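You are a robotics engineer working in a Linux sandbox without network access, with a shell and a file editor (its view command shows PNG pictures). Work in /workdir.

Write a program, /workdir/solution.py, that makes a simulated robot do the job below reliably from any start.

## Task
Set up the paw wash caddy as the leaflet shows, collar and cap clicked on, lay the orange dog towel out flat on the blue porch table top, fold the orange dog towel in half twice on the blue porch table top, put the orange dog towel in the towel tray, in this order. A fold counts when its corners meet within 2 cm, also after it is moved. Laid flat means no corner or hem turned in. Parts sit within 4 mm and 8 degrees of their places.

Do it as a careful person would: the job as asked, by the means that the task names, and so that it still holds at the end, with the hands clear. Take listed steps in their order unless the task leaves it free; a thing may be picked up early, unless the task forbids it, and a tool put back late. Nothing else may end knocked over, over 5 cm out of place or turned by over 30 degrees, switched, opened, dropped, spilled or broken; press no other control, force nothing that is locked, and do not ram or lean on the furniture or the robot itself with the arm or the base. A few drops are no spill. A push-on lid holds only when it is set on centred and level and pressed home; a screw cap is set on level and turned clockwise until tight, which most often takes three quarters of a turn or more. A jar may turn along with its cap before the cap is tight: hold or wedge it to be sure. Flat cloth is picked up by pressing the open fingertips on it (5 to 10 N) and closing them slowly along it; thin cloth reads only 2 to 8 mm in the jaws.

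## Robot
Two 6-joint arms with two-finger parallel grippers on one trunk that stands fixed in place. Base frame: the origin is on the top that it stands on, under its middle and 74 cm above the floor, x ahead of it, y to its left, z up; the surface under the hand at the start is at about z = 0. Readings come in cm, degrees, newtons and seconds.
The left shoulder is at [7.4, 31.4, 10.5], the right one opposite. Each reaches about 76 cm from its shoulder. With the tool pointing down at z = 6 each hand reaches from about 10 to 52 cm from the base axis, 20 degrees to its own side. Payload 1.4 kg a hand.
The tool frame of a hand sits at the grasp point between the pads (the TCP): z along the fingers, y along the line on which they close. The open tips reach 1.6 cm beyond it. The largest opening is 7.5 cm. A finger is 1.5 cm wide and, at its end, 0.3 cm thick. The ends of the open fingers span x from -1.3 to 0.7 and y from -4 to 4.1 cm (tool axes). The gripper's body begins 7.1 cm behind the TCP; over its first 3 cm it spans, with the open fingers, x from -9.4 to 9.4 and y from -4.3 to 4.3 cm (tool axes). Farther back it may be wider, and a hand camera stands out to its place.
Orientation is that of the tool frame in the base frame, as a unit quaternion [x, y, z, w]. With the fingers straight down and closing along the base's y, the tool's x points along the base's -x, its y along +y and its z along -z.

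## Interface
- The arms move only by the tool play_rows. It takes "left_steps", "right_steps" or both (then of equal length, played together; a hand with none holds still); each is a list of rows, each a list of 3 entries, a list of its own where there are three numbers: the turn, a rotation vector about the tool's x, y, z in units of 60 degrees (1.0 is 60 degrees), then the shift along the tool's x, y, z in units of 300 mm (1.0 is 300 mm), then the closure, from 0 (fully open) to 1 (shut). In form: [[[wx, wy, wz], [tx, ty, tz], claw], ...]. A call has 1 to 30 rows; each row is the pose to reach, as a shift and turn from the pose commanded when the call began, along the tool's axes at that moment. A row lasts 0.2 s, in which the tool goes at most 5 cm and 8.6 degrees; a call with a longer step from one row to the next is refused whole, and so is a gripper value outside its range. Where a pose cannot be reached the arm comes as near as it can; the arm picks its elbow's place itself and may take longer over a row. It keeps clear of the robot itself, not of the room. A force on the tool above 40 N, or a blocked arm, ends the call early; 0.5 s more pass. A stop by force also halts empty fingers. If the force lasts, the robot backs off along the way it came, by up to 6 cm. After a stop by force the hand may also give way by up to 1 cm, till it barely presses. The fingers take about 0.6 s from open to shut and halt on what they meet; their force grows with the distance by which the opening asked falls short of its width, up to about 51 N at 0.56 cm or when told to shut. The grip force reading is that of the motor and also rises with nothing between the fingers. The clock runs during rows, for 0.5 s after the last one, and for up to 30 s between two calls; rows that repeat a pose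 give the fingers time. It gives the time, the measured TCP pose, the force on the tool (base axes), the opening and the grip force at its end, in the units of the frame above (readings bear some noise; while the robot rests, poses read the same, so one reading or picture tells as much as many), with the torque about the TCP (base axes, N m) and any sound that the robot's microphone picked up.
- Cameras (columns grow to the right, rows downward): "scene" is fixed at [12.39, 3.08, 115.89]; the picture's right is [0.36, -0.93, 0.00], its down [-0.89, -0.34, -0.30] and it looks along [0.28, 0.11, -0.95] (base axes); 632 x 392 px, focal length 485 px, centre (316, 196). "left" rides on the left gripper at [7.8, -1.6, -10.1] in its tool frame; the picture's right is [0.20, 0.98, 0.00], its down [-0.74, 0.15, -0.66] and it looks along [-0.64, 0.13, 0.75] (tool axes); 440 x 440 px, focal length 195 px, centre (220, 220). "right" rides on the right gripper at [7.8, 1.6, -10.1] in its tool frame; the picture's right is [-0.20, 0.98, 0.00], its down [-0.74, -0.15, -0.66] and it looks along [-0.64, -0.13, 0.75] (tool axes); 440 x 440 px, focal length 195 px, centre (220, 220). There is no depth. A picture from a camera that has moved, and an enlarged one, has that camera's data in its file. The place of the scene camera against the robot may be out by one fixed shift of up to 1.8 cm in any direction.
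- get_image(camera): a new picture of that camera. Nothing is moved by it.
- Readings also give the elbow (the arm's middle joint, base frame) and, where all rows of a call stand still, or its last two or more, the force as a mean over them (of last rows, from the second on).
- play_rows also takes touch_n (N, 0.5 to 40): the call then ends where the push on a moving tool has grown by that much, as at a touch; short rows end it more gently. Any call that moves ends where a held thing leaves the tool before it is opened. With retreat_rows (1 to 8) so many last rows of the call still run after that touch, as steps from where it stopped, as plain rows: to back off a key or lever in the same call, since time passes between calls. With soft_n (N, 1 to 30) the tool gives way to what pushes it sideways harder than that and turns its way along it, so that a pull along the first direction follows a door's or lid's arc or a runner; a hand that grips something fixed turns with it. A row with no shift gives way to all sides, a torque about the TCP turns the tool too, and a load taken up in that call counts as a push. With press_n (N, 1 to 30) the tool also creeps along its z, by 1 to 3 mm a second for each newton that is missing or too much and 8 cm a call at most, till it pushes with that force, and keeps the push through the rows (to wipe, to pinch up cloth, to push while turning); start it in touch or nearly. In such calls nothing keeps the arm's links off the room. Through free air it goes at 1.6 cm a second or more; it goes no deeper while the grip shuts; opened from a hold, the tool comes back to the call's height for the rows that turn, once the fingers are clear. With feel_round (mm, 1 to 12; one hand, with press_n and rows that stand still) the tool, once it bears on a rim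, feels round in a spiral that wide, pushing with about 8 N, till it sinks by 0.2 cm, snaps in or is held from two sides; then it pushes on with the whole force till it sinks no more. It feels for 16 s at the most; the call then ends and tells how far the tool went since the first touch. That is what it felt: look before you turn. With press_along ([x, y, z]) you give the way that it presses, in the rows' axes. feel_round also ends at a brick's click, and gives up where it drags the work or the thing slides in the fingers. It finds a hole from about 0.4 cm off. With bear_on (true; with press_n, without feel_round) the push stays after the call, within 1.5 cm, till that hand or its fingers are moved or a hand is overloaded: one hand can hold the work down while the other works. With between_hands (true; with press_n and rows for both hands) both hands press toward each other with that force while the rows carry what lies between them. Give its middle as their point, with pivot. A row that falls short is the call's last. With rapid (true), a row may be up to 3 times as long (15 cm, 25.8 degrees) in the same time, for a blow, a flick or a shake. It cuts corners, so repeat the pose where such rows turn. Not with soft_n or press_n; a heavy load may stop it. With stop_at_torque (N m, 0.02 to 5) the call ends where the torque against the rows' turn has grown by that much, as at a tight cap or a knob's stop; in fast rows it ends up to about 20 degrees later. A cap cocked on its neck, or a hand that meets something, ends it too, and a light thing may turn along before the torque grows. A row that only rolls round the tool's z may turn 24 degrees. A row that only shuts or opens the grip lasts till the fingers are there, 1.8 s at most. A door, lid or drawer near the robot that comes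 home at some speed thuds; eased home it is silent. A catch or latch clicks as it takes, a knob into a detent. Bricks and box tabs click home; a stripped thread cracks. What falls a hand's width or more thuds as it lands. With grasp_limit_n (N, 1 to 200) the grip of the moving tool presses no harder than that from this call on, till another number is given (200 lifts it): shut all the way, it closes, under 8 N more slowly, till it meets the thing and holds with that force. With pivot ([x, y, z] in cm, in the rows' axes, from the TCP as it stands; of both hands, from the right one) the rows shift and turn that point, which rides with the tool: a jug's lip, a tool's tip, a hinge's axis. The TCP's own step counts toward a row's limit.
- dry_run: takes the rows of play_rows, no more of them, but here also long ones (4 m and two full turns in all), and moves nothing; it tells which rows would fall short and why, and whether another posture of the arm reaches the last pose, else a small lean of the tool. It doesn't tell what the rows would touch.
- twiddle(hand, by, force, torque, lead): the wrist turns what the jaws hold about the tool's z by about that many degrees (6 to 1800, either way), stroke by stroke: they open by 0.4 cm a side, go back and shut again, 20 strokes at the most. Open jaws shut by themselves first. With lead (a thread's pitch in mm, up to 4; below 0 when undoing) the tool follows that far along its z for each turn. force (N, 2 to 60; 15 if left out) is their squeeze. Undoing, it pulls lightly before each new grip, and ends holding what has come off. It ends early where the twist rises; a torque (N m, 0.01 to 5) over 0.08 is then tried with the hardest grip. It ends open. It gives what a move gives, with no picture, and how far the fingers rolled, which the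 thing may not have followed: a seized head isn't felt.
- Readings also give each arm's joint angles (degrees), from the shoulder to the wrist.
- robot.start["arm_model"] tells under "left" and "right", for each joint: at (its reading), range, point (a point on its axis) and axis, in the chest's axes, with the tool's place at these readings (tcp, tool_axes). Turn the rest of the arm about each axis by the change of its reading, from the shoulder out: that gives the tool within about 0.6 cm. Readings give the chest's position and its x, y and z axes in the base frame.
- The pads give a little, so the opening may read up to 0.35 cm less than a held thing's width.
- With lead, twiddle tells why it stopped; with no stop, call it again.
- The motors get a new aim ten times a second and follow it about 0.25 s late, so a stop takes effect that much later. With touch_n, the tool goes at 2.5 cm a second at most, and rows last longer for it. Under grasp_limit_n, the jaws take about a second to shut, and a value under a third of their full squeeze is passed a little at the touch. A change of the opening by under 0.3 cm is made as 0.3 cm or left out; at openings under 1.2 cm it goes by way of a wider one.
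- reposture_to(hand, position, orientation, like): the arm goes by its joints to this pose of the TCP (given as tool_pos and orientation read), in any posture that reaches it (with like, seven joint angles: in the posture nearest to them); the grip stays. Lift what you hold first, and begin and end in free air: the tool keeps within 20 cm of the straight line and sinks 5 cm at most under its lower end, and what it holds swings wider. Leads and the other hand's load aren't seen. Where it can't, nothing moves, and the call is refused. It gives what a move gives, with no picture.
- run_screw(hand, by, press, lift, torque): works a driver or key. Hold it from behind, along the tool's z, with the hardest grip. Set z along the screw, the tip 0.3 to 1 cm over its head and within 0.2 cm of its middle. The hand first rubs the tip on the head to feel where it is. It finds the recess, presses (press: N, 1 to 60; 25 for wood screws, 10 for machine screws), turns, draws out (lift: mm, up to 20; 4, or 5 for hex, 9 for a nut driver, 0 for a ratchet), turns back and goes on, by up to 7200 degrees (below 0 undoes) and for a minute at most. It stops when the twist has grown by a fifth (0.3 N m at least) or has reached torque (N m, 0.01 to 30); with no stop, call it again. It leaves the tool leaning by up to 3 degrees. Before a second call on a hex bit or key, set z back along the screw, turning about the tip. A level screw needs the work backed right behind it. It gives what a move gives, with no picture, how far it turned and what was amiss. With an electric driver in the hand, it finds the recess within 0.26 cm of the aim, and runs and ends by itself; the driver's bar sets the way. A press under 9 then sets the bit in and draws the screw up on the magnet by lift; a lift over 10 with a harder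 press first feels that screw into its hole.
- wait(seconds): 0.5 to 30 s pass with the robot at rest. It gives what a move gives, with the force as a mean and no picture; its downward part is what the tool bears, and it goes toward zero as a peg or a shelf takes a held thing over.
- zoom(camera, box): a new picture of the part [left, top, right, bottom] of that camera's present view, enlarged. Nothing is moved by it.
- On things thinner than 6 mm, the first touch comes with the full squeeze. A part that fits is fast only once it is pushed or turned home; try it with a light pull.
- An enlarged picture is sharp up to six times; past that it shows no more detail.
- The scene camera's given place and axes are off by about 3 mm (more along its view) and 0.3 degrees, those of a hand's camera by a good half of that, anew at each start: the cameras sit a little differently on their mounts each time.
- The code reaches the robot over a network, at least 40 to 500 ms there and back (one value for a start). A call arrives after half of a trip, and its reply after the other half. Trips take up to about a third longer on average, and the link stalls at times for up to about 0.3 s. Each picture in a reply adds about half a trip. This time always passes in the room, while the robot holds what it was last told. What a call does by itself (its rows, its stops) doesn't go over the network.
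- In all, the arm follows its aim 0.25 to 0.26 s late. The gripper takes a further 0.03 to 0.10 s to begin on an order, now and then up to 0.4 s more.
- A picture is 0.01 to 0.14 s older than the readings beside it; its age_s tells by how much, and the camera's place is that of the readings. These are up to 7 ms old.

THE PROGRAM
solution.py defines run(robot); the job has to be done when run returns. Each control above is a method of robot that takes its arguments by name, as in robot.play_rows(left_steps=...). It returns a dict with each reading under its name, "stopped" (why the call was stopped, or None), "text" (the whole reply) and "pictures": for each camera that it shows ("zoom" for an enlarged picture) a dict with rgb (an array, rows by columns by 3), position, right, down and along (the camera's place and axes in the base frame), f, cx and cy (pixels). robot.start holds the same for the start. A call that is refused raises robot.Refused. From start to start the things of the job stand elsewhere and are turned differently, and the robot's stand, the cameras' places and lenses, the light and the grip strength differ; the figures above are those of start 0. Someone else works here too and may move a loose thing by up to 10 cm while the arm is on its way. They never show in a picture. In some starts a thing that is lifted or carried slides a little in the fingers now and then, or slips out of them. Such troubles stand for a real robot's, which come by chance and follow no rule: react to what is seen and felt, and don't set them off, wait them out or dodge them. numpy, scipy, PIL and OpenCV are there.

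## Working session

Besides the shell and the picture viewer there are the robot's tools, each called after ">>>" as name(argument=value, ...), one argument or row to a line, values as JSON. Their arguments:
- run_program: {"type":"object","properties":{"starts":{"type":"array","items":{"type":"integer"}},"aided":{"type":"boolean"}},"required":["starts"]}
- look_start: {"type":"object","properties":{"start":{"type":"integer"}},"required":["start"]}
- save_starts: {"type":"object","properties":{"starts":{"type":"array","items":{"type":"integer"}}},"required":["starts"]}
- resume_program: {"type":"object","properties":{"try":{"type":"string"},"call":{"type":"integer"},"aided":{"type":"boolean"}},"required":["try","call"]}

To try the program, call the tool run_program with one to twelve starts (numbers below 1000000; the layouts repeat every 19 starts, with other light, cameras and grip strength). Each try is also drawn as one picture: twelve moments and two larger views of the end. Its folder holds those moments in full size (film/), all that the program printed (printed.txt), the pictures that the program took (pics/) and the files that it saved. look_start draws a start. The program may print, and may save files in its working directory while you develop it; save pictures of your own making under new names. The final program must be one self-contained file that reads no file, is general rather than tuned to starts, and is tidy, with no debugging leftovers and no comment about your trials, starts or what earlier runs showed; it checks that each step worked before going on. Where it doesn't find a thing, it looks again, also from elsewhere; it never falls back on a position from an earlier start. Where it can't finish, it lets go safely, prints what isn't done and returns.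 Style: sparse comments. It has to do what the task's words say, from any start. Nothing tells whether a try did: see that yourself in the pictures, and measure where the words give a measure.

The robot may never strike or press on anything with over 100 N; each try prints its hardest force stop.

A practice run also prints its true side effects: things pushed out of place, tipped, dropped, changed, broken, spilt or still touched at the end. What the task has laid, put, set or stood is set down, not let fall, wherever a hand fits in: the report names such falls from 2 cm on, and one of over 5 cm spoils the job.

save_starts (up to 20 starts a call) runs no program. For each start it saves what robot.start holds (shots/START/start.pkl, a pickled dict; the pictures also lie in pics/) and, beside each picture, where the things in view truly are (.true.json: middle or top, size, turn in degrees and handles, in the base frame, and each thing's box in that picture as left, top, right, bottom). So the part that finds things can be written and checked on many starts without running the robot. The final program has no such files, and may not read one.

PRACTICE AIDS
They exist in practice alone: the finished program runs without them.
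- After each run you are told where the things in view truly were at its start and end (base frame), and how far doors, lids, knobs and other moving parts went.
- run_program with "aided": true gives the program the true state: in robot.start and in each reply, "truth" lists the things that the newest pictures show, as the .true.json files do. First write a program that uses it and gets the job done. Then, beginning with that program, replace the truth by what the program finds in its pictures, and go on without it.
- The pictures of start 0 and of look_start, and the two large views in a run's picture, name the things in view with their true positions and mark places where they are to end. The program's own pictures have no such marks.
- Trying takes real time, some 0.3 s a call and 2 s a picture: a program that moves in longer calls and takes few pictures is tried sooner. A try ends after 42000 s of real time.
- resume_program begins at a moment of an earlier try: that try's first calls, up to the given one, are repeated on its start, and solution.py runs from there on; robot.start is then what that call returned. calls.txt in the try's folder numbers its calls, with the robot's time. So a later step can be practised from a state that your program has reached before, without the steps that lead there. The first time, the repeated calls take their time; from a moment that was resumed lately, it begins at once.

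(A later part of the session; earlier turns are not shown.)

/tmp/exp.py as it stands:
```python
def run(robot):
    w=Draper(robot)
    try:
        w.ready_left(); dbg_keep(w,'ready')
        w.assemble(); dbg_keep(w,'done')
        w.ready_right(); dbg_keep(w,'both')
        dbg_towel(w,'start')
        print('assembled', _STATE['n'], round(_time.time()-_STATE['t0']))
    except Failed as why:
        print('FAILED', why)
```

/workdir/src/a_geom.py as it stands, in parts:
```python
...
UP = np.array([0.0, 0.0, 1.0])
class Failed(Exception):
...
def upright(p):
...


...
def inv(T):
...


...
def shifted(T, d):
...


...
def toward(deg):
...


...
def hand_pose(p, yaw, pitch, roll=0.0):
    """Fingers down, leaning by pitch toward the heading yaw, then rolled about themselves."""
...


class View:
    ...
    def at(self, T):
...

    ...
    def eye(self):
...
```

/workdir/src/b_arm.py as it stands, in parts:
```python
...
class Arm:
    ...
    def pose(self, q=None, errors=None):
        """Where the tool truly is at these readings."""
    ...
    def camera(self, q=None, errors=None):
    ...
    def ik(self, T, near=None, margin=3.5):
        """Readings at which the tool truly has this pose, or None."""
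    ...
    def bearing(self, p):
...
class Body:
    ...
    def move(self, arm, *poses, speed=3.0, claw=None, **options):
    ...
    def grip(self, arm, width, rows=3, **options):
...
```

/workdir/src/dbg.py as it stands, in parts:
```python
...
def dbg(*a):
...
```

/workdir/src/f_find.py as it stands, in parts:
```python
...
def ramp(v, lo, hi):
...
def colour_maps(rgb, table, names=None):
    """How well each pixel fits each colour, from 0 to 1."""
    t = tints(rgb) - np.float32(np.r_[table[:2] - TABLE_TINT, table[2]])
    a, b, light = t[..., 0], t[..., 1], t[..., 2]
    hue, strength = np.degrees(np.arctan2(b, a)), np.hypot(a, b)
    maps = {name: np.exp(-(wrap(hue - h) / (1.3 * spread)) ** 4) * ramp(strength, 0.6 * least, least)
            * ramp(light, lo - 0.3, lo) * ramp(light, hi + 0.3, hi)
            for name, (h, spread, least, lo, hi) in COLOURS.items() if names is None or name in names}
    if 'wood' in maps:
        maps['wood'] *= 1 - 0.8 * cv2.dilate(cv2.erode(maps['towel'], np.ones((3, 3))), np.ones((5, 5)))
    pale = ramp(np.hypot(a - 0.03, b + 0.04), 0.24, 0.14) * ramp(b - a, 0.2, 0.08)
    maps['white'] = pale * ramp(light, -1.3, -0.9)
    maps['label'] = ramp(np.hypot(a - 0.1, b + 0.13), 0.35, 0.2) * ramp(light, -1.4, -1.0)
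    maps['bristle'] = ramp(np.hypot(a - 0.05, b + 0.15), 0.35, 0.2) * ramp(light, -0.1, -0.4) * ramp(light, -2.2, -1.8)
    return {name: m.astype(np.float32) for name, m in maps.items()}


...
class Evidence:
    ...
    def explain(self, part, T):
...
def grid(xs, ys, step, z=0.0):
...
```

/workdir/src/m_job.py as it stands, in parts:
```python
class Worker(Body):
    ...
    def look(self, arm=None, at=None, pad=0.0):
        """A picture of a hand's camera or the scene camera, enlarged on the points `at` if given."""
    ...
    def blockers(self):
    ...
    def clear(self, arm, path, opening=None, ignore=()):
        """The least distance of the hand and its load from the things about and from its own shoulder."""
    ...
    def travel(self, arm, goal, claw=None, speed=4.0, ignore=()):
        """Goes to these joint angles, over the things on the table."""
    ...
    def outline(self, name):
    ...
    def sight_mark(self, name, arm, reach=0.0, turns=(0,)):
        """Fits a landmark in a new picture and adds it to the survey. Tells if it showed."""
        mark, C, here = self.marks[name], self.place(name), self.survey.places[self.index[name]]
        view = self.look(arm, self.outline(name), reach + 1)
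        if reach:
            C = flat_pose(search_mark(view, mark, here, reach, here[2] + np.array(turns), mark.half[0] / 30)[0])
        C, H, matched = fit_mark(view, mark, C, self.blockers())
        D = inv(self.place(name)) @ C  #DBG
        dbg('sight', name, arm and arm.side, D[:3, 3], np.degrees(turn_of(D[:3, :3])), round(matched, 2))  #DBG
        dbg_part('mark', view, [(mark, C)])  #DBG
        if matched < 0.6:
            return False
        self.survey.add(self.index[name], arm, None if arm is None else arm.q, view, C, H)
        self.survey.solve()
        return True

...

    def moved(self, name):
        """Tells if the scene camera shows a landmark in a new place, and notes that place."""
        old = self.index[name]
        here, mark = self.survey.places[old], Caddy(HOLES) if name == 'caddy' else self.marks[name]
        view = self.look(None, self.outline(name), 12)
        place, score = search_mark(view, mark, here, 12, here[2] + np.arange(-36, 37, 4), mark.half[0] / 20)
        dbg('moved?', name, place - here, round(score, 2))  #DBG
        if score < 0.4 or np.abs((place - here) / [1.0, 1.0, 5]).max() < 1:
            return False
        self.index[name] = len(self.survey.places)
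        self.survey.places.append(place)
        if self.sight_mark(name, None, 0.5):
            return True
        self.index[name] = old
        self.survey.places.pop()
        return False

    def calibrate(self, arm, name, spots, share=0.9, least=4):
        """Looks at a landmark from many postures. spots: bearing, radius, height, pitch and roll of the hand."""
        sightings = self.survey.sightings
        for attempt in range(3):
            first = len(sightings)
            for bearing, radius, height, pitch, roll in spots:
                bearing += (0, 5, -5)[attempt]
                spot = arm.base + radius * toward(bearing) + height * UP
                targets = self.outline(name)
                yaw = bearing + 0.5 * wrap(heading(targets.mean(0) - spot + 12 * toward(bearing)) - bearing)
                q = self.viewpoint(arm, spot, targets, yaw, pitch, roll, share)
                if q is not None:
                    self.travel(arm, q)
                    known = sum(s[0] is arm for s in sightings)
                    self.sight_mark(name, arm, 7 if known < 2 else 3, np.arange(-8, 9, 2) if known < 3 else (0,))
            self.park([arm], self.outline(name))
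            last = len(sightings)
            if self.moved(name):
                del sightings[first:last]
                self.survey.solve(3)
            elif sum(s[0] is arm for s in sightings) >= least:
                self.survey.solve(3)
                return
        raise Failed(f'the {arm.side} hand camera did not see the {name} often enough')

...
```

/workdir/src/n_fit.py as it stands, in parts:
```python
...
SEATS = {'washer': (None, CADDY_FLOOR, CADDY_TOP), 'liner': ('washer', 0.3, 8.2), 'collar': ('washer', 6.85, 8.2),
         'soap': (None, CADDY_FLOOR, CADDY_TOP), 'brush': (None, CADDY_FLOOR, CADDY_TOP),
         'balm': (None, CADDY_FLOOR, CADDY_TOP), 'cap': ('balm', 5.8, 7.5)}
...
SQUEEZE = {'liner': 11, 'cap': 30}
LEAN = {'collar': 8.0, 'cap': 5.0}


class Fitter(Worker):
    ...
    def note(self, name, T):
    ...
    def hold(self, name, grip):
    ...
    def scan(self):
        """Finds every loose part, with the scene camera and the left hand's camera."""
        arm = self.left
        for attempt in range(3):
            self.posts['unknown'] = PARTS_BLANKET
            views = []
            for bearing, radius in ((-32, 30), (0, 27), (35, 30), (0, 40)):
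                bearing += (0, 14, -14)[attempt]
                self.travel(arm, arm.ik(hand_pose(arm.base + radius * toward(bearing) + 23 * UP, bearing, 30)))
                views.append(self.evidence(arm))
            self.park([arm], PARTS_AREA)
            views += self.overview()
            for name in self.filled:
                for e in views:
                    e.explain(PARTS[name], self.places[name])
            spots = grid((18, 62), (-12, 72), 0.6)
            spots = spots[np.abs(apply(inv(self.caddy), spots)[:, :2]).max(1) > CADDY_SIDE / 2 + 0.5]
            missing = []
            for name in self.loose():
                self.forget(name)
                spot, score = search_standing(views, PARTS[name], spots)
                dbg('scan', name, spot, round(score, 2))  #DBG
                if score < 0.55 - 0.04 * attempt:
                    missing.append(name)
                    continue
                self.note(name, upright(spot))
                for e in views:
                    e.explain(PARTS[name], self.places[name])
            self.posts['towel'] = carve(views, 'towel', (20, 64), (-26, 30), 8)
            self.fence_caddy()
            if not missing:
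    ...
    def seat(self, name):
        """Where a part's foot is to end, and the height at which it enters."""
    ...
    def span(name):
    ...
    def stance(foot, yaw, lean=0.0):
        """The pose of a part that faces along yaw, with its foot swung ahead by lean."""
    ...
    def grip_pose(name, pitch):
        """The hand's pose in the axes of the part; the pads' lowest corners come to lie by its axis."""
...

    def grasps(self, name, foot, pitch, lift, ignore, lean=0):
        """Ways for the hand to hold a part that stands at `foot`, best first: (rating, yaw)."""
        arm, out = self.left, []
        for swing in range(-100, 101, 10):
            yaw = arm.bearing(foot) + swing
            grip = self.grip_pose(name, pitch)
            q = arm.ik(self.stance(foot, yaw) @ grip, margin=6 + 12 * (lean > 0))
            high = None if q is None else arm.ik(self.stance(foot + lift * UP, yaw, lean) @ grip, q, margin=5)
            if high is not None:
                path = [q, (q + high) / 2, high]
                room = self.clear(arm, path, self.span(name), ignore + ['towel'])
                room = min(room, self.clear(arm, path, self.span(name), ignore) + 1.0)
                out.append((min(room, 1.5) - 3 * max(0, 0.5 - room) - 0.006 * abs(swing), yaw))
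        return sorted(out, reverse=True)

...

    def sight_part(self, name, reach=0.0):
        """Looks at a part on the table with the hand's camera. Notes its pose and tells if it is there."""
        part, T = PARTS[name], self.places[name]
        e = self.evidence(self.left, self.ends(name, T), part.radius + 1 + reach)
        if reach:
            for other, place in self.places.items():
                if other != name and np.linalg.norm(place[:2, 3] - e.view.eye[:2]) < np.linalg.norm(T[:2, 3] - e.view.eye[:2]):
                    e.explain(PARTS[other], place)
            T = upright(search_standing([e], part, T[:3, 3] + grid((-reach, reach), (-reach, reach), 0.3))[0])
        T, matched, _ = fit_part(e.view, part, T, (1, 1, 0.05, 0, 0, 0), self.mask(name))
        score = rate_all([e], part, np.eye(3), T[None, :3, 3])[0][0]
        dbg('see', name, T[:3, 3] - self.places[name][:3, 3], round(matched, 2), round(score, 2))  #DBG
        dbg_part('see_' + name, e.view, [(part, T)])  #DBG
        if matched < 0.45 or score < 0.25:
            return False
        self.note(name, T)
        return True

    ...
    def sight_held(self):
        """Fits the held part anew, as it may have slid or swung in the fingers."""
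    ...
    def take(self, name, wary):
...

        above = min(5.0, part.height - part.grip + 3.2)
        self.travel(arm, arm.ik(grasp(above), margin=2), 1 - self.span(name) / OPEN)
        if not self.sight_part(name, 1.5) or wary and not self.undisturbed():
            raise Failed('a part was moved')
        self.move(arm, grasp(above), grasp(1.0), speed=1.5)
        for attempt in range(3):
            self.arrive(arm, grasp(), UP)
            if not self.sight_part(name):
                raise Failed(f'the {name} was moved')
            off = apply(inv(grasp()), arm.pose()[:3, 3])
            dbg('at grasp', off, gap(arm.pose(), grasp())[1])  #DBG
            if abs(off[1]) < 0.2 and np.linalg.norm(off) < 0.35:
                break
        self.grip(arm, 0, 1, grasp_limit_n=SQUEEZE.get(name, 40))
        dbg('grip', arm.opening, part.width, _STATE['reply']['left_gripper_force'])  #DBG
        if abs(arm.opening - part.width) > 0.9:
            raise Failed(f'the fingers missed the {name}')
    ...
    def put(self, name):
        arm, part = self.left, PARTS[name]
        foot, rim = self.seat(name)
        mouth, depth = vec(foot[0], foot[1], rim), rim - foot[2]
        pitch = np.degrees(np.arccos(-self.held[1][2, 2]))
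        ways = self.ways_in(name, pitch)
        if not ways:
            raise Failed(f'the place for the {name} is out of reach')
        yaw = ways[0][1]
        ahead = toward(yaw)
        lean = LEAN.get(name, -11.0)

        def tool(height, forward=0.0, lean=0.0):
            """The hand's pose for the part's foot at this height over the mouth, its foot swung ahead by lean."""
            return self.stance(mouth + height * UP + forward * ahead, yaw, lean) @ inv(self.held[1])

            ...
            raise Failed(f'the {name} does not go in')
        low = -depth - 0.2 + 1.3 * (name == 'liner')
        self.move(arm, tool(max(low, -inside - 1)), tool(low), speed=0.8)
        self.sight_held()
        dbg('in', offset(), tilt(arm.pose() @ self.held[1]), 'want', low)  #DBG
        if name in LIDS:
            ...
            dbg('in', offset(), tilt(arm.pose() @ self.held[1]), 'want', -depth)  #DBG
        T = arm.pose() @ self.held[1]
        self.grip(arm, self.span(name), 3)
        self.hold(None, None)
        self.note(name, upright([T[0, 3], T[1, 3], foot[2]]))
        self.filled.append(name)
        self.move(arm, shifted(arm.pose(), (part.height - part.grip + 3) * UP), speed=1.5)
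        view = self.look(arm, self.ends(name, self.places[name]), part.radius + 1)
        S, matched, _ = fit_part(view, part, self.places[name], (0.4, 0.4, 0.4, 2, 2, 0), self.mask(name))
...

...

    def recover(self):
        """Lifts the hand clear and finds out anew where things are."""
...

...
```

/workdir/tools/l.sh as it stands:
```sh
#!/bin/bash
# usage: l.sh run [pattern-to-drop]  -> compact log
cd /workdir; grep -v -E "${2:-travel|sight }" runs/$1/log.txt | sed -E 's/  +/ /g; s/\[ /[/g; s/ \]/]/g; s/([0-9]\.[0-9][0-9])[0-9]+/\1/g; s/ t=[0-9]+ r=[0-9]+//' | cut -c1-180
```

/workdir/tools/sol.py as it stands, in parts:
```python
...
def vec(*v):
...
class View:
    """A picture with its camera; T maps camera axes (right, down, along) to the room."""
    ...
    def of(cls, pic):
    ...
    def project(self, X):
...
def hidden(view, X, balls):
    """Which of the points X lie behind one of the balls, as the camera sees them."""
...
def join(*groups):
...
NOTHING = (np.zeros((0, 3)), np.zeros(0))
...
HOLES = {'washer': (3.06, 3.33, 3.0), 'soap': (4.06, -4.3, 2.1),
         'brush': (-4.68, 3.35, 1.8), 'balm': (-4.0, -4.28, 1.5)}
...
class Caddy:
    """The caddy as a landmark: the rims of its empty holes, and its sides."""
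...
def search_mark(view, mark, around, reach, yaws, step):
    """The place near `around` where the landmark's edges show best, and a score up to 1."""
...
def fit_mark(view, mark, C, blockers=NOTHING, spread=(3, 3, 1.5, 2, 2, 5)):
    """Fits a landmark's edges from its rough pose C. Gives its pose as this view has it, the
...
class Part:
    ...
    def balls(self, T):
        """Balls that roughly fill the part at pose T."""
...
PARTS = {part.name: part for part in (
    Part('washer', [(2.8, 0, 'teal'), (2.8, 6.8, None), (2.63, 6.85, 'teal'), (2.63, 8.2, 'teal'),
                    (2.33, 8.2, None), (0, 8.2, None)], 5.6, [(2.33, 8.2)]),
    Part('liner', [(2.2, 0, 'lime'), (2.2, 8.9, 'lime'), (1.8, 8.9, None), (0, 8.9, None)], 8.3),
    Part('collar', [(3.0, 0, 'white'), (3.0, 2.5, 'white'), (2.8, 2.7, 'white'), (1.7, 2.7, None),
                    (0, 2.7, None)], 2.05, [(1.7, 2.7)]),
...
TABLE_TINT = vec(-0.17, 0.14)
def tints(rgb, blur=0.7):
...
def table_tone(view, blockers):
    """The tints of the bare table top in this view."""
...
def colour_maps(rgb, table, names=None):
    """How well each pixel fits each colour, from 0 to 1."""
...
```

View /workdir/v/a.png

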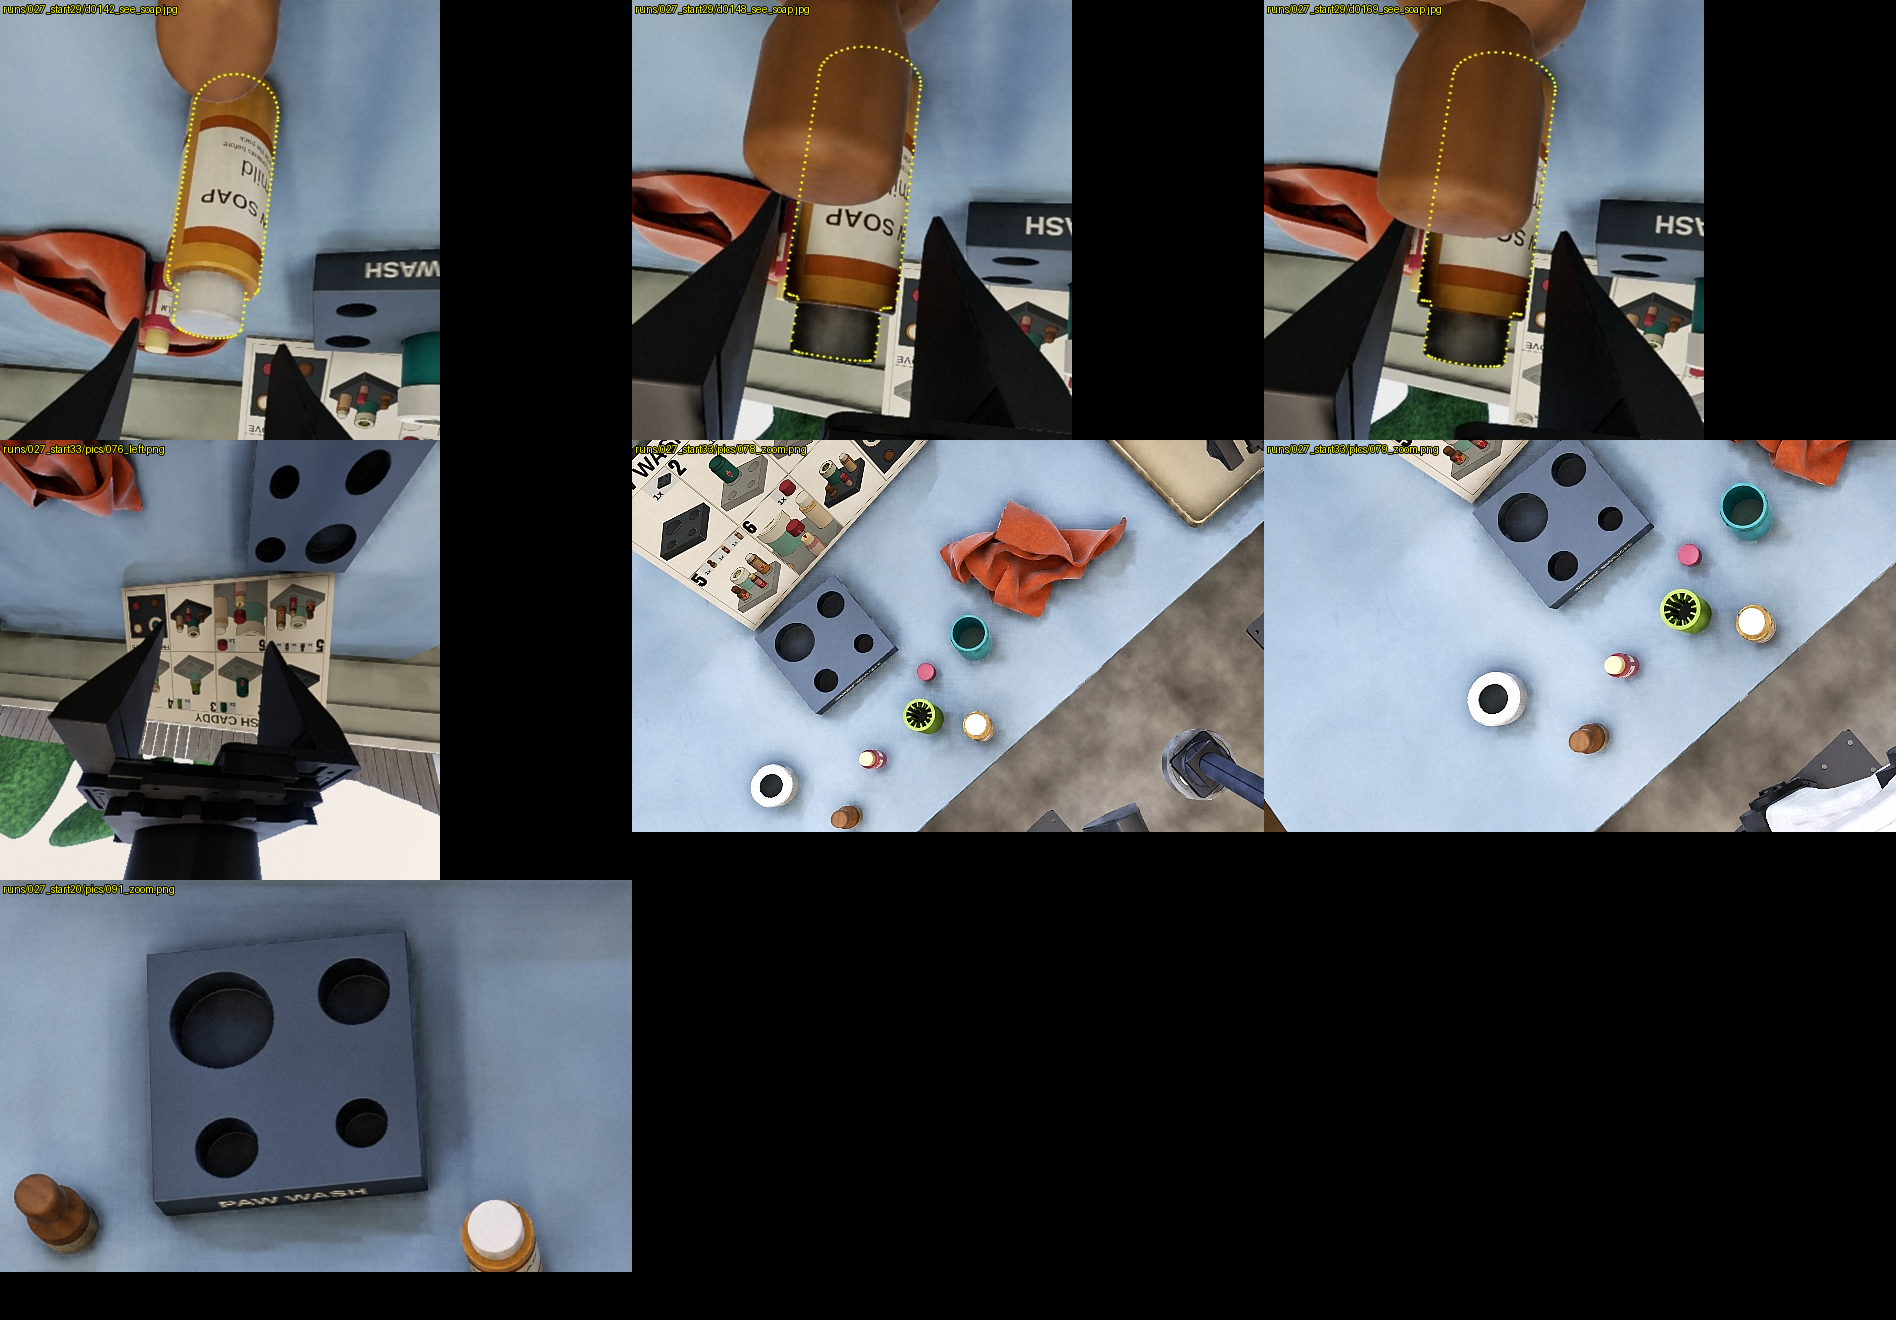

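```bash
cd /workdir && python3 tools/build.py lib && cat > /tmp/t1.py <<'E'
import sys; sys.path.insert(0,'/workdir/tools')
from sol import *
import json
def load(p):
    j=json.load(open(p[:-4]+'.json')); j['rgb']=cv2.imread(p)[...,::-1].copy()
    return j
R='/workdir/runs/027_start33/pics/'
print(load(R+'044_left.png').keys())
out=[]
for n in ['041_left','044_left','046_left','048_left','053_zoom']:
    v=View.of(load(R+n+'.png'))
    tb=table_tone(View.of(load(R+('040_left' if 'left' in n else '051_scene')+'.png')),NOTHING)
    m=colour_maps(v.rgb,tb)
    u=v.project(vec(31.7,34.7,4)); x,y=int(u[0]),int(u[1]); print(n,tb,x,y)
    if not(0<x<632 and 0<y<440): continue
    x0,y0=max(0,x-60),max(0,y-60)
    crop=lambda a: cv2.resize(a[y0:y0+120,x0:x0+120],(300,300))
    out.append(np.vstack([crop(v.rgb),crop((np.dstack([m['pink'],m['wax'],m['label']])*255).astype(np.uint8))]))
    t=tints(v.rgb)-np.r_[tb[:2]-TABLE_TINT,tb[2]]
    t=t[y0:y0+120,x0:x0+120].reshape(-1,3); t=t[(t[:,0]>0.4)&(t[:,1]>-0.1)]
    print(' pinkish hue',np.percentile(np.degrees(np.arctan2(t[:,1],t[:,0])),[10,50,90]),'light',np.percentile(t[:,2],[10,50,90])) if len(t) else 0
cv2.imwrite('/workdir/v/a.png',np.hstack(out)[...,::-1])
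E
python3 /tmp/t1.py
```

```text
1720 lines
dict_keys(['position', 'right', 'down', 'along', 'f', 'cx', 'cy', 'age_s', 'rgb'])
041_left [-0.13  0.11  5.11] 511 -33
044_left [-0.13  0.11  5.11] 286 43
 pinkish hue [ 4.21 17.1  28.43] light [-1.77 -1.35 -1.05]
046_left [-0.13  0.11  5.11] 115 -104
048_left [-0.13  0.11  5.11] 468 -327
053_zoom [-0.11  0.11  5.29] 351 217
 pinkish hue [ 3.29 16.9  28.38] light [-0.86 -0.7  -0.57]
```

View /workdir/v/a.png

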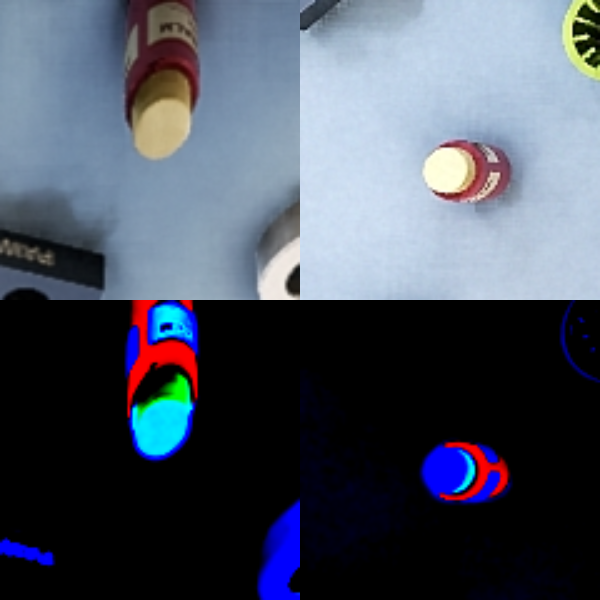

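```bash
cd /workdir && python3 - <<'E'
def sub(p,*pairs):
    s=open(p).read()
    for a,b in pairs:
        assert s.count(a)==1,(p,a,s.count(a))
        s=s.replace(a,b)
    open(p,'w').write(s)
open('tools/ed.py','w').write('''def sub(p,*pairs):
    p='/workdir/src/'+p
    s=open(p).read()
    for a,b in pairs:
        assert s.count(a)==1,(p,a,s.count(a))
        s=s.replace(a,b)
    open(p,'w').write(s)
def cut(p,start,end,new):
    p='/workdir/src/'+p
    s=open(p).read()
    assert s.count(start)==1,(start,s.count(start))
    a=s.index(start); b=s.index(end,a) if end else len(s)
    open(p,'w').write(s[:a]+new+s[b:])
''')
import sys; sys.path.insert(0,'tools')
from ed import *
sub('f_find.py',('''    maps['bristle'] =''','''    if 'wax' in maps:
        maps['wax'] = np.maximum(maps['wax'], ramp(light, -0.1, 0.1) * ramp(b, 0.0, -0.05) * ramp(strength, 0.4, 0.3))
    maps['bristle'] ='''))
cut('m_job.py','    def moved(self, name):','    def calibrate(','''    def moved(self, name):
        """Tells if the scene camera shows a landmark in a new place, and notes that place."""
        old, mark = self.index[name], self.marks[name]
        here, view = self.survey.places[old], self.look(None, self.outline(name), 12)
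        matched = fit_mark(view, mark, self.place(name), self.blockers())[2]
        dbg('moved?', name, round(matched, 2))  #DBG
        if matched > 0.55:
            return False
        if name == 'caddy' and len(self.filled) > 3:
            mark = Caddy(HOLES)
        place, score = search_mark(view, mark, here, 12, here[2] + np.arange(-36, 37, 4), mark.half[0] / 20)
        dbg('moved?', name, place - here, round(score, 2))  #DBG
        if score < 0.4 or np.abs((place - here) / [1.0, 1.0, 5]).max() < 1:
            return False
        self.index[name] = len(self.survey.places)
        self.survey.places.append(place)
        if self.sight_mark(name, None, 0.5):
            return True
        self.index[name] = old
        self.survey.places.pop()
        return False

''')
cut('n_fit.py','    def grasps(self','    def sight_part(','''    def grasps(self, name, foot, grip, lift, ignore, lean=0, margin=6):
        """Ways for the hand to hold a part that stands at `foot`, best first: (rating, yaw)."""
        arm, out = self.left, []
        others = join(NOTHING, *[PARTS[other].balls(T) for other, T in self.places.items() if other not in ignore])
        for swing in range(-100, 101, 10):
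            yaw = arm.bearing(foot) + swing
            q = arm.ik(self.stance(foot, yaw) @ grip, margin=margin * (3 if lean > 0 else 1))
            high = None if q is None else arm.ik(self.stance(foot + lift * UP, yaw, lean) @ grip, q, margin=margin - 1)
            if high is not None:
                path = [q, (q + high) / 2, high]
                room = self.clear(arm, path, self.span(name), ignore + ['towel'])
                room = min(room, self.clear(arm, path, self.span(name), ignore) + 1.0)
                hides = hidden(self.cameras['left'].at(arm.camera(q)), foot + PARTS[name].skin[0], others).mean()
                out.append((min(room, 1.5) - 3 * max(0, 0.5 - room) - 0.006 * abs(swing) - 1.5 * hides, yaw))
        return sorted(out, reverse=True)

    def ways_in(self, name, grip, margin=6):
        foot, rim = self.seat(name)
        base = [SEATS[name][0], 'liner'] if SEATS[name][0] else []
        return self.grasps(name, foot, grip, rim - foot[2] + 2.0, [name] + base, LEAN.get(name, -11.0), margin)

    def plan(self, name):
        """The pitch and heading of the hand for taking a part, so that it can also set it in."""
        options = []
        for pitch in range(20, 49, 4):
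            take = self.grasps(name, self.places[name][:3, 3], self.grip_pose(name, pitch), 5, [name])
            put = take and self.ways_in(name, self.grip_pose(name, pitch - 2))
            if put:
                options.append((take[0][0] + put[0][0] - 0.02 * pitch, pitch, take[0][1]))
        if not options:
            raise Failed(f'the {name} is out of reach')
        dbg('plan', name, np.array(max(options)))  #DBG
        return max(options)[1:]

''')
sub('n_fit.py',
('''            for bearing, radius in ((-32, 30), (0, 27), (35, 30), (0, 40)):
                bearing += (0, 14, -14)[attempt]
                self.travel(arm, arm.ik(hand_pose(arm.base + radius * toward(bearing) + 23 * UP, bearing, 30)))
''','''            for bearing, radius, height, pitch in SCAN_SPOTS:
                bearing += (0, 14, -14)[attempt]
                self.travel(arm, arm.ik(hand_pose(arm.base + radius * toward(bearing) + height * UP, bearing, pitch)))
'''),
("LEAN = {'collar': 8.0, 'cap': 5.0}\n","LEAN = {'collar': 8.0, 'cap': 5.0}\nSCAN_SPOTS = [(-35, 23, 19, 14), (0, 21, 19, 14), (40, 23, 19, 14), (25, 34, 19, 20), (-20, 34, 19, 20)]\n"),
("score < 0.55 - 0.04 * attempt","score < 0.55 - 0.08 * attempt"),
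('''        if reach:
            for other, place in self.places.items():
                if other != name and np.linalg.norm(place[:2, 3] - e.view.eye[:2]) < np.linalg.norm(T[:2, 3] - e.view.eye[:2]):
                    e.explain(PARTS[other], place)
            T = upright(''','''        for other, place in self.places.items():
            if other != name and np.linalg.norm(place[:2, 3] - e.view.eye[:2]) < np.linalg.norm(T[:2, 3] - e.view.eye[:2]):
                e.explain(PARTS[other], place)
        if reach:
            T = upright('''),
("if matched < 0.45 or score < 0.25:","if matched < 0.45 or score < (0.25 if reach else 0.05):"),
('''            if not self.sight_part(name):
                raise''','''            if not self.sight_part(name) and wary:
                raise'''),
('''        pitch = np.degrees(np.arccos(-self.held[1][2, 2]))
        ways = self.ways_in(name, pitch)
        if not ways:
''','''        ways = self.ways_in(name, self.held[1] if 0 else inv(self.held[1]), 5) or self.ways_in(name, inv(self.held[1]), 3)
        if not ways:
            self.set_down()
'''.replace("self.held[1] if 0 else ","")),
('''    def recover(self):''','''    def set_down(self):
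        """Stands the held part on a free spot of the table."""
        arm, (name, grip) = self.left, self.held
        spots = grid((26, 41), (14, 56), 3)
        posts = np.vstack([post for key, post in self.posts.items() if key != 'unknown'])
        room = (np.hypot(*(spots[:, None, :2] - posts[:, :2]).T).T - posts[:, 2]).min(1)
        options = [(way[0] + 0.2 * min(room[k], 9), way[1], k) for k in np.argsort(-room)[:12]
                   for way in self.grasps(name, spots[k], inv(grip), 4, [name, 'unknown'])[:1]]
        if not options:
            raise Failed(f'there is no room to set the {name} down')
        _, yaw, k = max(options)
        self.travel(arm, arm.ik(self.stance(spots[k] + 4 * UP, yaw) @ inv(grip)))
        self.sight_held()
        self.move(arm, *[self.stance(spots[k] + z * UP, yaw) @ inv(self.held[1]) for z in (1.5, -0.2)], speed=0.8)
        self.release(spots[k])

    def release(self, foot):
        arm, (name, grip) = self.left, self.held
        self.note(name, upright(np.r_[(arm.pose() @ grip)[:2, 3], foot[2]]))
        self.grip(arm, self.span(name), 3)
        self.hold(None, None)
        self.move(arm, shifted(arm.pose(), (PARTS[name].height - PARTS[name].grip + 3) * UP), speed=1.5)

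    def recover(self):'''),
('''        T = arm.pose() @ self.held[1]
        self.grip(arm, self.span(name), 3)
        self.hold(None, None)
        self.note(name, upright([T[0, 3], T[1, 3], foot[2]]))
        self.filled.append(name)
        self.move(arm, shifted(arm.pose(), (part.height - part.grip + 3) * UP), speed=1.5)
''','''        self.filled.append(name)
        self.release(foot)
'''))
E
python3 tools/build.py /tmp/exp.py
```

```text
1760 lines
```

>>> run_program(
  starts=[20,24,29,33],
  aided=true,
)

```text
start 20: the program ran to its end; ended at 452 s after 302 calls; force stops 0; side effects: none; picture: runs/028_start20/film.png
truly, at the start (base frame, cm): paw washer middle [35.4, 25.7, 4.1], turned -41.0 degrees; paw soap middle [37.3, 17.8, 5.0], turned -82.0 degrees; paw balm stick middle [24.9, 28.3, 3.8], turned 156.0 degrees; mud brush middle [42.4, 42.4, 3.5], turned 105.0 degrees; bristle liner middle [32.1, 35.5, 4.5], turned -106.0 degrees; splash collar middle [28.6, 49.1, 1.4], turned -148.0 degrees; balm cap middle [42.7, 52.8, 1.1], turned -133.0 degrees; orange dog towel middle [42.1, -5.3, 2.3], its own corners [[46.0, -7.9, 0.3], [51.5, 2.0, 0.3], [47.5, -4.9, 6.5], [37.0, -19.8, 0.5]], 25% lying open; blue porch table top top [57.5, 0.0, 0.0], turned -180.0 degrees; tray top [40.0, -35.0, 0.4], turned -90.0 degrees; towel tray middle [40.0, -35.0, 1.5], turned -90.0 degrees; paw wash caddy middle [50.0, 29.5, 1.5], turned -90.0 degrees
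truly, at the end (base frame, cm): paw washer middle [53.3, 32.8, 4.6], turned 9.0 degrees; paw soap middle [54.2, 25.3, 5.5], turned -67.0 degrees; paw balm stick middle [46.1, 25.2, 4.3], turned 122.0 degrees; mud brush middle [45.5, 32.8, 4.0], turned 90.0 degrees; bristle liner middle [53.3, 32.8, 5.4], turned -114.0 degrees; splash collar middle [53.3, 32.8, 8.9], turned 174.0 degrees; balm cap middle [46.1, 25.2, 7.5], turned -173.0 degrees; orange dog towel middle [42.1, -5.3, 2.3], its own corners [[46.0, -7.9, 0.3], [51.5, 2.0, 0.3], [47.5, -4.9, 6.5], [37.0, -19.8, 0.5]], 25% lying open; blue porch table top top [57.5, 0.0, 0.0], turned -180.0 degrees; tray top [40.0, -35.0, 0.4], turned -90.0 degrees; towel tray middle [40.0, -35.0, 1.5], turned -90.0 degrees; paw wash caddy middle [50.1, 29.5, 1.5], turned -90.0 degrees; leaflet middle [72.4, 24.0, 13.3], turned -96.0 degrees
assembled 302 577

start 24: the program ran to its end; ended at 392 s after 289 calls; force stops 0; side effects: none; picture: runs/028_start24/film.png
truly, at the start (base frame, cm): paw washer middle [45.1, 16.4, 4.1], turned 170.0 degrees; paw soap middle [25.8, 9.4, 5.0], turned -90.0 degrees; paw balm stick middle [34.1, 25.6, 3.8], turned -173.0 degrees; mud brush middle [22.5, 56.5, 3.5], turned 172.0 degrees; bristle liner middle [36.5, 13.9, 4.5], turned 174.0 degrees; splash collar middle [41.2, 45.6, 1.4], turned -108.0 degrees; balm cap middle [27.9, 33.3, 1.1], turned 99.0 degrees; orange dog towel middle [41.3, 0.7, 2.2], its own corners [[44.5, -2.1, 0.6], [53.6, 2.4, 0.3], [45.4, -0.1, 3.0], [29.4, -13.2, 1.2]], 28% lying open; blue porch table top top [52.5, 0.0, 0.0], turned -180.0 degrees; tray top [35.0, -35.0, 0.4], turned -90.0 degrees; paw wash caddy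 middle [45.0, 29.5, 1.5], turned -90.0 degrees; towel tray middle [35.0, -35.0, 1.5], turned -90.0 degrees; leaflet middle [69.8, 22.8, 13.3], turned -75.0 degrees
truly, at the end (base frame, cm): paw washer middle [48.1, 32.8, 4.6], turned -170.0 degrees; paw soap middle [48.8, 25.3, 5.5], turned -50.0 degrees; paw balm stick middle [40.9, 25.1, 4.3], turned 177.0 degrees; mud brush middle [40.3, 32.7, 4.0], turned 119.0 degrees; bristle liner middle [48.0, 32.7, 5.4], turned -154.0 degrees; splash collar middle [48.1, 32.8, 8.9], turned -128.0 degrees; balm cap middle [40.9, 25.1, 7.5], turned 83.0 degrees; orange dog towel middle [41.3, 0.7, 2.2], its own corners [[44.5, -2.1, 0.6], [53.6, 2.4, 0.3], [45.4, -0.1, 3.0], [29.4, -13.2, 1.2]], 28% lying open; blue porch table top top [52.5, 0.0, 0.0], turned -180.0 degrees; tray top [35.0, -35.0, 0.4], turned -90.0 degrees; towel tray middle [35.0, -35.0, 1.5], turned -90.0 degrees; paw wash caddy middle [45.0, 29.5, 1.5], turned -90.0 degrees; leaflet middle [69.8, 22.8, 13.3], turned -75.0 degrees
assembled 289 497

start 29: the program ran to its end; ended at 416 s after 306 calls; force stops 0; side effects: none; picture: runs/028_start29/film.png
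truly, at the start (base frame, cm): paw washer middle [32.6, 27.6, 4.1], turned -110.0 degrees; paw soap middle [30.5, 18.6, 5.0], turned -151.0 degrees; paw balm stick middle [43.9, 9.7, 3.8], turned 4.0 degrees; mud brush middle [23.3, 20.6, 3.5], turned 19.0 degrees; bristle liner middle [31.7, 37.0, 4.5], turned 178.0 degrees; splash collar middle [43.8, 45.5, 1.4], turned -131.0 degrees; balm cap middle [28.9, 42.9, 1.1], turned -38.0 degrees; orange dog towel middle [46.2, 2.2, 2.3], its own corners [[49.8, 0.7, 0.3], [54.5, 10.8, 0.3], [49.2, 4.8, 5.5], [42.4, -12.4, 0.3]], 25% lying open; blue porch table top top [57.5, 0.0, 0.0], turned -180.0 degrees; tray top [40.0, -35.0, 0.4], turned -90.0 degrees; towel tray middle [40.0, -35.0, 1.5], turned -90.0 degrees; paw wash caddy middle [50.0, 29.5, 1.5], turned -90.0 degrees; leaflet middle [74.1, 32.7, 13.3], turned -99.0 degrees
truly, at the end (base frame, cm): paw washer middle [53.1, 32.9, 4.6], turned -99.0 degrees; paw soap middle [54.1, 25.1, 5.5], turned -151.0 degrees; paw balm stick middle [45.9, 25.1, 4.3], turned 59.0 degrees; mud brush middle [45.2, 32.8, 4.0], turned 33.0 degrees; bristle liner middle [53.2, 32.8, 5.4], turned 169.0 degrees; splash collar middle [53.1, 32.9, 8.9], turned -150.0 degrees; balm cap middle [45.9, 25.1, 7.5], turned -75.0 degrees; orange dog towel middle [46.1, 2.3, 2.2], its own corners [[49.8, 0.7, 0.3], [54.5, 10.8, 0.3], [49.1, 4.8, 5.5], [42.4, -12.4, 0.3]], 25% lying open; blue porch table top top [57.5, 0.0, 0.0], turned -180.0 degrees; tray top [40.0, -35.0, 0.4], turned -90.0 degrees; towel tray middle [40.0, -35.0, 1.5], turned -90.0 degrees
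assembled 306 594

start 33: the program ran to its end; ended at 401 s after 316 calls; force stops 0; side effects: none; picture: runs/028_start33/film.png
truly, at the start (base frame, cm): paw washer middle [35.6, 12.6, 4.1], turned 131.0 degrees; paw soap middle [24.9, 20.2, 5.0], turned 24.0 degrees; paw balm stick middle [31.7, 34.7, 3.8], turned 56.0 degrees; mud brush middle [27.9, 42.5, 3.5], turned 9.0 degrees; bristle liner middle [31.2, 25.2, 4.5], turned -180.0 degrees; splash collar middle [38.6, 48.0, 1.4], turned 14.0 degrees; balm cap middle [36.8, 21.0, 1.1], turned -3.0 degrees; orange dog towel middle [40.8, -1.5, 2.4], its own corners [[45.6, -3.1, 0.3], [50.4, 7.3, 0.3], [44.4, 0.3, 6.7], [34.9, -17.8, 2.0]], 24% lying open; blue porch table top top [57.5, 0.0, 0.0], turned -180.0 degrees; tray top [40.0, -35.0, 0.4], turned -90.0 degrees; towel tray middle [40.0, -35.0, 1.5], turned -90.0 degrees; paw wash caddy middle [50.0, 29.5, 1.5], turned -90.0 degrees
truly, at the end (base frame, cm): paw washer middle [53.2, 32.8, 4.6], turned 146.0 degrees; paw soap middle [54.2, 25.1, 5.5], turned 26.0 degrees; paw balm stick middle [46.0, 25.2, 4.3], turned 40.0 degrees; mud brush middle [45.4, 32.8, 4.0], turned -17.0 degrees; bristle liner middle [53.3, 32.8, 5.4], turned 174.0 degrees; splash collar middle [53.2, 32.8, 8.9], turned 28.0 degrees; balm cap middle [46.0, 25.2, 7.5], turned 7.0 degrees; orange dog towel middle [40.8, -1.5, 2.4], its own corners [[45.6, -3.1, 0.3], [50.4, 7.3, 0.3], [44.4, 0.3, 6.7], [34.9, -17.8, 2.0]], 24% lying open; blue porch table top top [57.5, 0.0, 0.0], turned -180.0 degrees; tray top [40.0, -35.0, 0.4], turned -90.0 degrees; towel tray middle [40.0, -35.0, 1.5], turned -90.0 degrees; paw wash caddy middle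 [50.1, 29.5, 1.5], turned -90.0 degrees
assembled 316 537
```

```bash
cd /workdir; for s in 20 24 29 33; do echo == $s; tools/l.sh 028_start$s | grep -E "FAILED|SEATED|gone|moved|reply" | grep -v "heard" ; tools/l.sh 028_start$s | grep -c "entered"; grep " scan " runs/028_start$s/log.txt | awk '{printf "%s %s, ", $5, $NF}'; echo; ls runs/028_start$s/*.pkl; done
```

```text
== 20
[30] moved? caddy 1.0
[74] SEATED washer [0.12 0.01 0.4] [-3.22 -1.72] 0.73 [0.16 0.13 0.]
[103] SEATED liner [0.06 -0.04 0.29] [-0.29 -0.25] 0.71 [-0.02 0.03 -0.15]
[139] SEATED collar [0.44 0.07 -0.55] [0.17 0.04] 0.53 snap [-0.32 -0.07 -0.2]
[174] SEATED soap [-0.06 0.01 0.45] [-0.54 0.16] 0.83 [-0.04 -0.1 0.]
[200] SEATED brush [0.19 -0.09 0.44] [-1.35 -0.48] 0.97 [0.02 0.05 0.]
[237] SEATED balm [0.06 -0.12 0.42] [-0.78 0.61] 0.92 [0. 0.02 -0.05]
[275] SEATED cap [-0.79 0.18 -0.4] [-0.17 0.05] 0.73 snap [0.59 -0.16 -0.15]
[293] moved? tray 1.0
[301] moved? caddy 0.78
7
washer 0.96, liner 0.88, collar 0.92, soap 0.78, brush 0.75, balm 0.83, cap 0.91, 
runs/028_start20/ck_both_301.pkl
runs/028_start20/ck_done_275.pkl
runs/028_start20/ck_ready_30.pkl
== 24
[26] moved? caddy 0.99
[67] SEATED washer [-0.3 -0. 0.26] [1.42 0.08] 0.83 [0.26 -0.07 0.]
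[104] SEATED liner [0.38 -0.13 0.42] [-1.06 -0.31] 0.98 [-0.06 0.16 -0.15]
[140] SEATED collar [0.64 -0.05 0.42] [-0.35 0.2] 0.91 snap [-0.46 0.06 -0.2]
[171] SEATED soap [0.07 -0.06 0.45] [-1.73 1.04] 0.82 [0.26 -0.1 0.]
[200] SEATED brush [0.07 -0.07 0.44] [-1.71 -0.56] 0.94 [0.02 0.15 0.]
[229] SEATED balm [-0.27 -0.07 0.59] [-0.35 0.08] 0.93 [0.1 0.12 -0.05]
[262] SEATED cap [0.07 -0.1 0.48] [-0.01 0.18] 0.96 snap [-0.25 0.1 -0.15]
[280] moved? tray 1.0
[288] moved? caddy 0.8
7
washer 0.94, liner 0.92, collar 0.92, soap 0.77, brush 0.86, balm 0.85, cap 0.93, 
runs/028_start24/ck_both_288.pkl
runs/028_start24/ck_done_262.pkl
runs/028_start24/ck_ready_26.pkl
== 29
[30] moved? caddy 1.0
[80] SEATED washer [-0.17 0.04 0.21] [1.94 0.19] 0.82 [-0.04 0.13 0.]
[109] SEATED liner [0.02 -0.14 0.33] [0.03 -0.08] 0.68 [-0.04 0.33 -0.15]
[150] SEATED collar [0.13 -0.21 0.46] [-0.15 -0.15] 1.0 snap [-0.14 0.23 -0.2]
[181] SEATED soap [-0.17 -0.07 0.41] [-0.21 0.04] 0.64 [-0.04 0.1 0.]
[216] SEATED brush [-0.43 0.07 0.5] [0.36 -0.34] 0.85 [0.12 0.05 0.]
[245] SEATED balm [0.05 -0.08 -0.03] [0.24 -0.59] 0.68 [-0.1 0.12 -0.05]
[279] SEATED cap [-0.26 -0.11 0.5] [0.2 0.36] 0.93 snap [0.05 -0. -0.15]
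[297] moved? tray 0.9
[305] moved? caddy 0.99
8
washer 0.94, liner 0.93, collar 0.93, soap 0.82, brush 0.84, balm 0.87, cap 0.92, 
runs/028_start29/ck_both_305.pkl
runs/028_start29/ck_done_279.pkl
runs/028_start29/ck_ready_30.pkl
== 33
[30] moved? caddy 1.0
[71] SEATED washer [0.13 0.1 0.05] [-0.89 -0.76] 0.64 [-0.04 0.13 0.]
[97] SEATED liner [-0.3 0.03 0.31] [-0.05 0.03] 0.6 [0.22 0.11 -0.15]
[135] SEATED collar [-0.05 0.03 0.49] [-0.21 0.1] 1.0 snap [0.02 0.11 -0.2]
[171] SEATED soap [-0.03 0.05 -0.11] [0.02 -0.11] 0.51 [-0.04 0.1 0.]
[202] SEATED brush [-0.3 0.09 0.42] [1.48 -0.34] 0.82 [0.02 0.05 0.]
[233] SEATED balm [-0.27 0.04 0.58] [-0.04 0.01] 0.96 [0. 0.02 -0.05]
[289] SEATED cap [0.13 -0.07 0.5] [-0.09 0.15] 0.94 snap [-0.3 0.01 -0.15]
[307] moved? tray 1.0
[315] moved? caddy 0.64
8
washer 0.96, liner 0.91, collar 0.83, soap 0.71, brush 0.86, balm 0.83, cap 0.83, 
runs/028_start33/ck_both_315.pkl
runs/028_start33/ck_done_289.pkl
runs/028_start33/ck_ready_30.pkl
```

```bash
cd /workdir && tools/l.sh 026_start2; ls runs/026_start2/d*.jpg | xargs -n1 basename | tr '\n' ' '; cd runs/026_start2; python3 ../../tools/mont.py ../../v/a.png 3 0.95 d*towel_half.jpg d*towel_quarter.jpg $(ls d*towel_up.jpg | head -1) $(ls d*down_left.jpg | head -1) d*down_right.jpg $(ls d*shut_left.jpg | head -1)
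```

```text
[372] pressed [-2.35 0.25 0.19 13.7] [-2.33 -0.16 0.16 12.3]
[373] shut [-1.04 0.31 0.21 0.4 17.1] [-0.09 -0.02 0.46 0.25 54.9]
[378] towel up [[24.2, 17.2, 13.0], [42.0, 18.4, 0.3], [42.6, -23.2, 0.3], [24.1, -22.1, 13.7]] open 0.75 top 14.0 sides [39.31 21.9 41.6 22.87]
[389] towel half [[40.4, 17.7, 1.1], [41.8, 18.4, 0.3], [42.5, -23.3, 0.3], [41.3, -22.3, 1.4]] open 0.54 top 2.2 sides [40.01 1.76 41.71 1.91]
[393] pressed [-0.28 2.41 0.44 13.2]
[394] shut [-0.28 1.02 0.4 0.65 13.8]
[398] towel drag [[39.3, 28.2, 3.7], [40.1, 29.2, 2.7], [41.8, -12.0, 0.3], [40.5, -11.0, 1.4]] open 0.51 top 4.2 sides [39.29 1.62 41.3 1.97]
[400] towel up [[40.1, 0.5, 11.3], [39.2, 3.6, 10.2], [41.8, -12.0, 0.3], [40.5, -11.1, 1.4]] open 0.29 top 12.3 sides [15.26 3.41 18.66 1.93]
[407] towel quarter [[40.7, -11.4, 1.8], [42.6, -9.7, 1.8], [41.5, -12.1, 0.3], [40.4, -11.2, 1.0]] open 0.28 top 4.8 sides [0.88 2.55 3.04 1.58]
d0375_shut_left.jpg d0376_shut_right.jpg d0378_towel_up.jpg d0380_up_left.jpg d0381_up_right.jpg d0383_down_left.jpg d0384_down_right.jpg d0389_towel_half.jpg d0396_shut_left.jpg d0398_towel_drag.jpg d0400_towel_up.jpg d0402_down_left.jpg d0405_off_left.jpg d0407_towel_quarter.jpg 
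```

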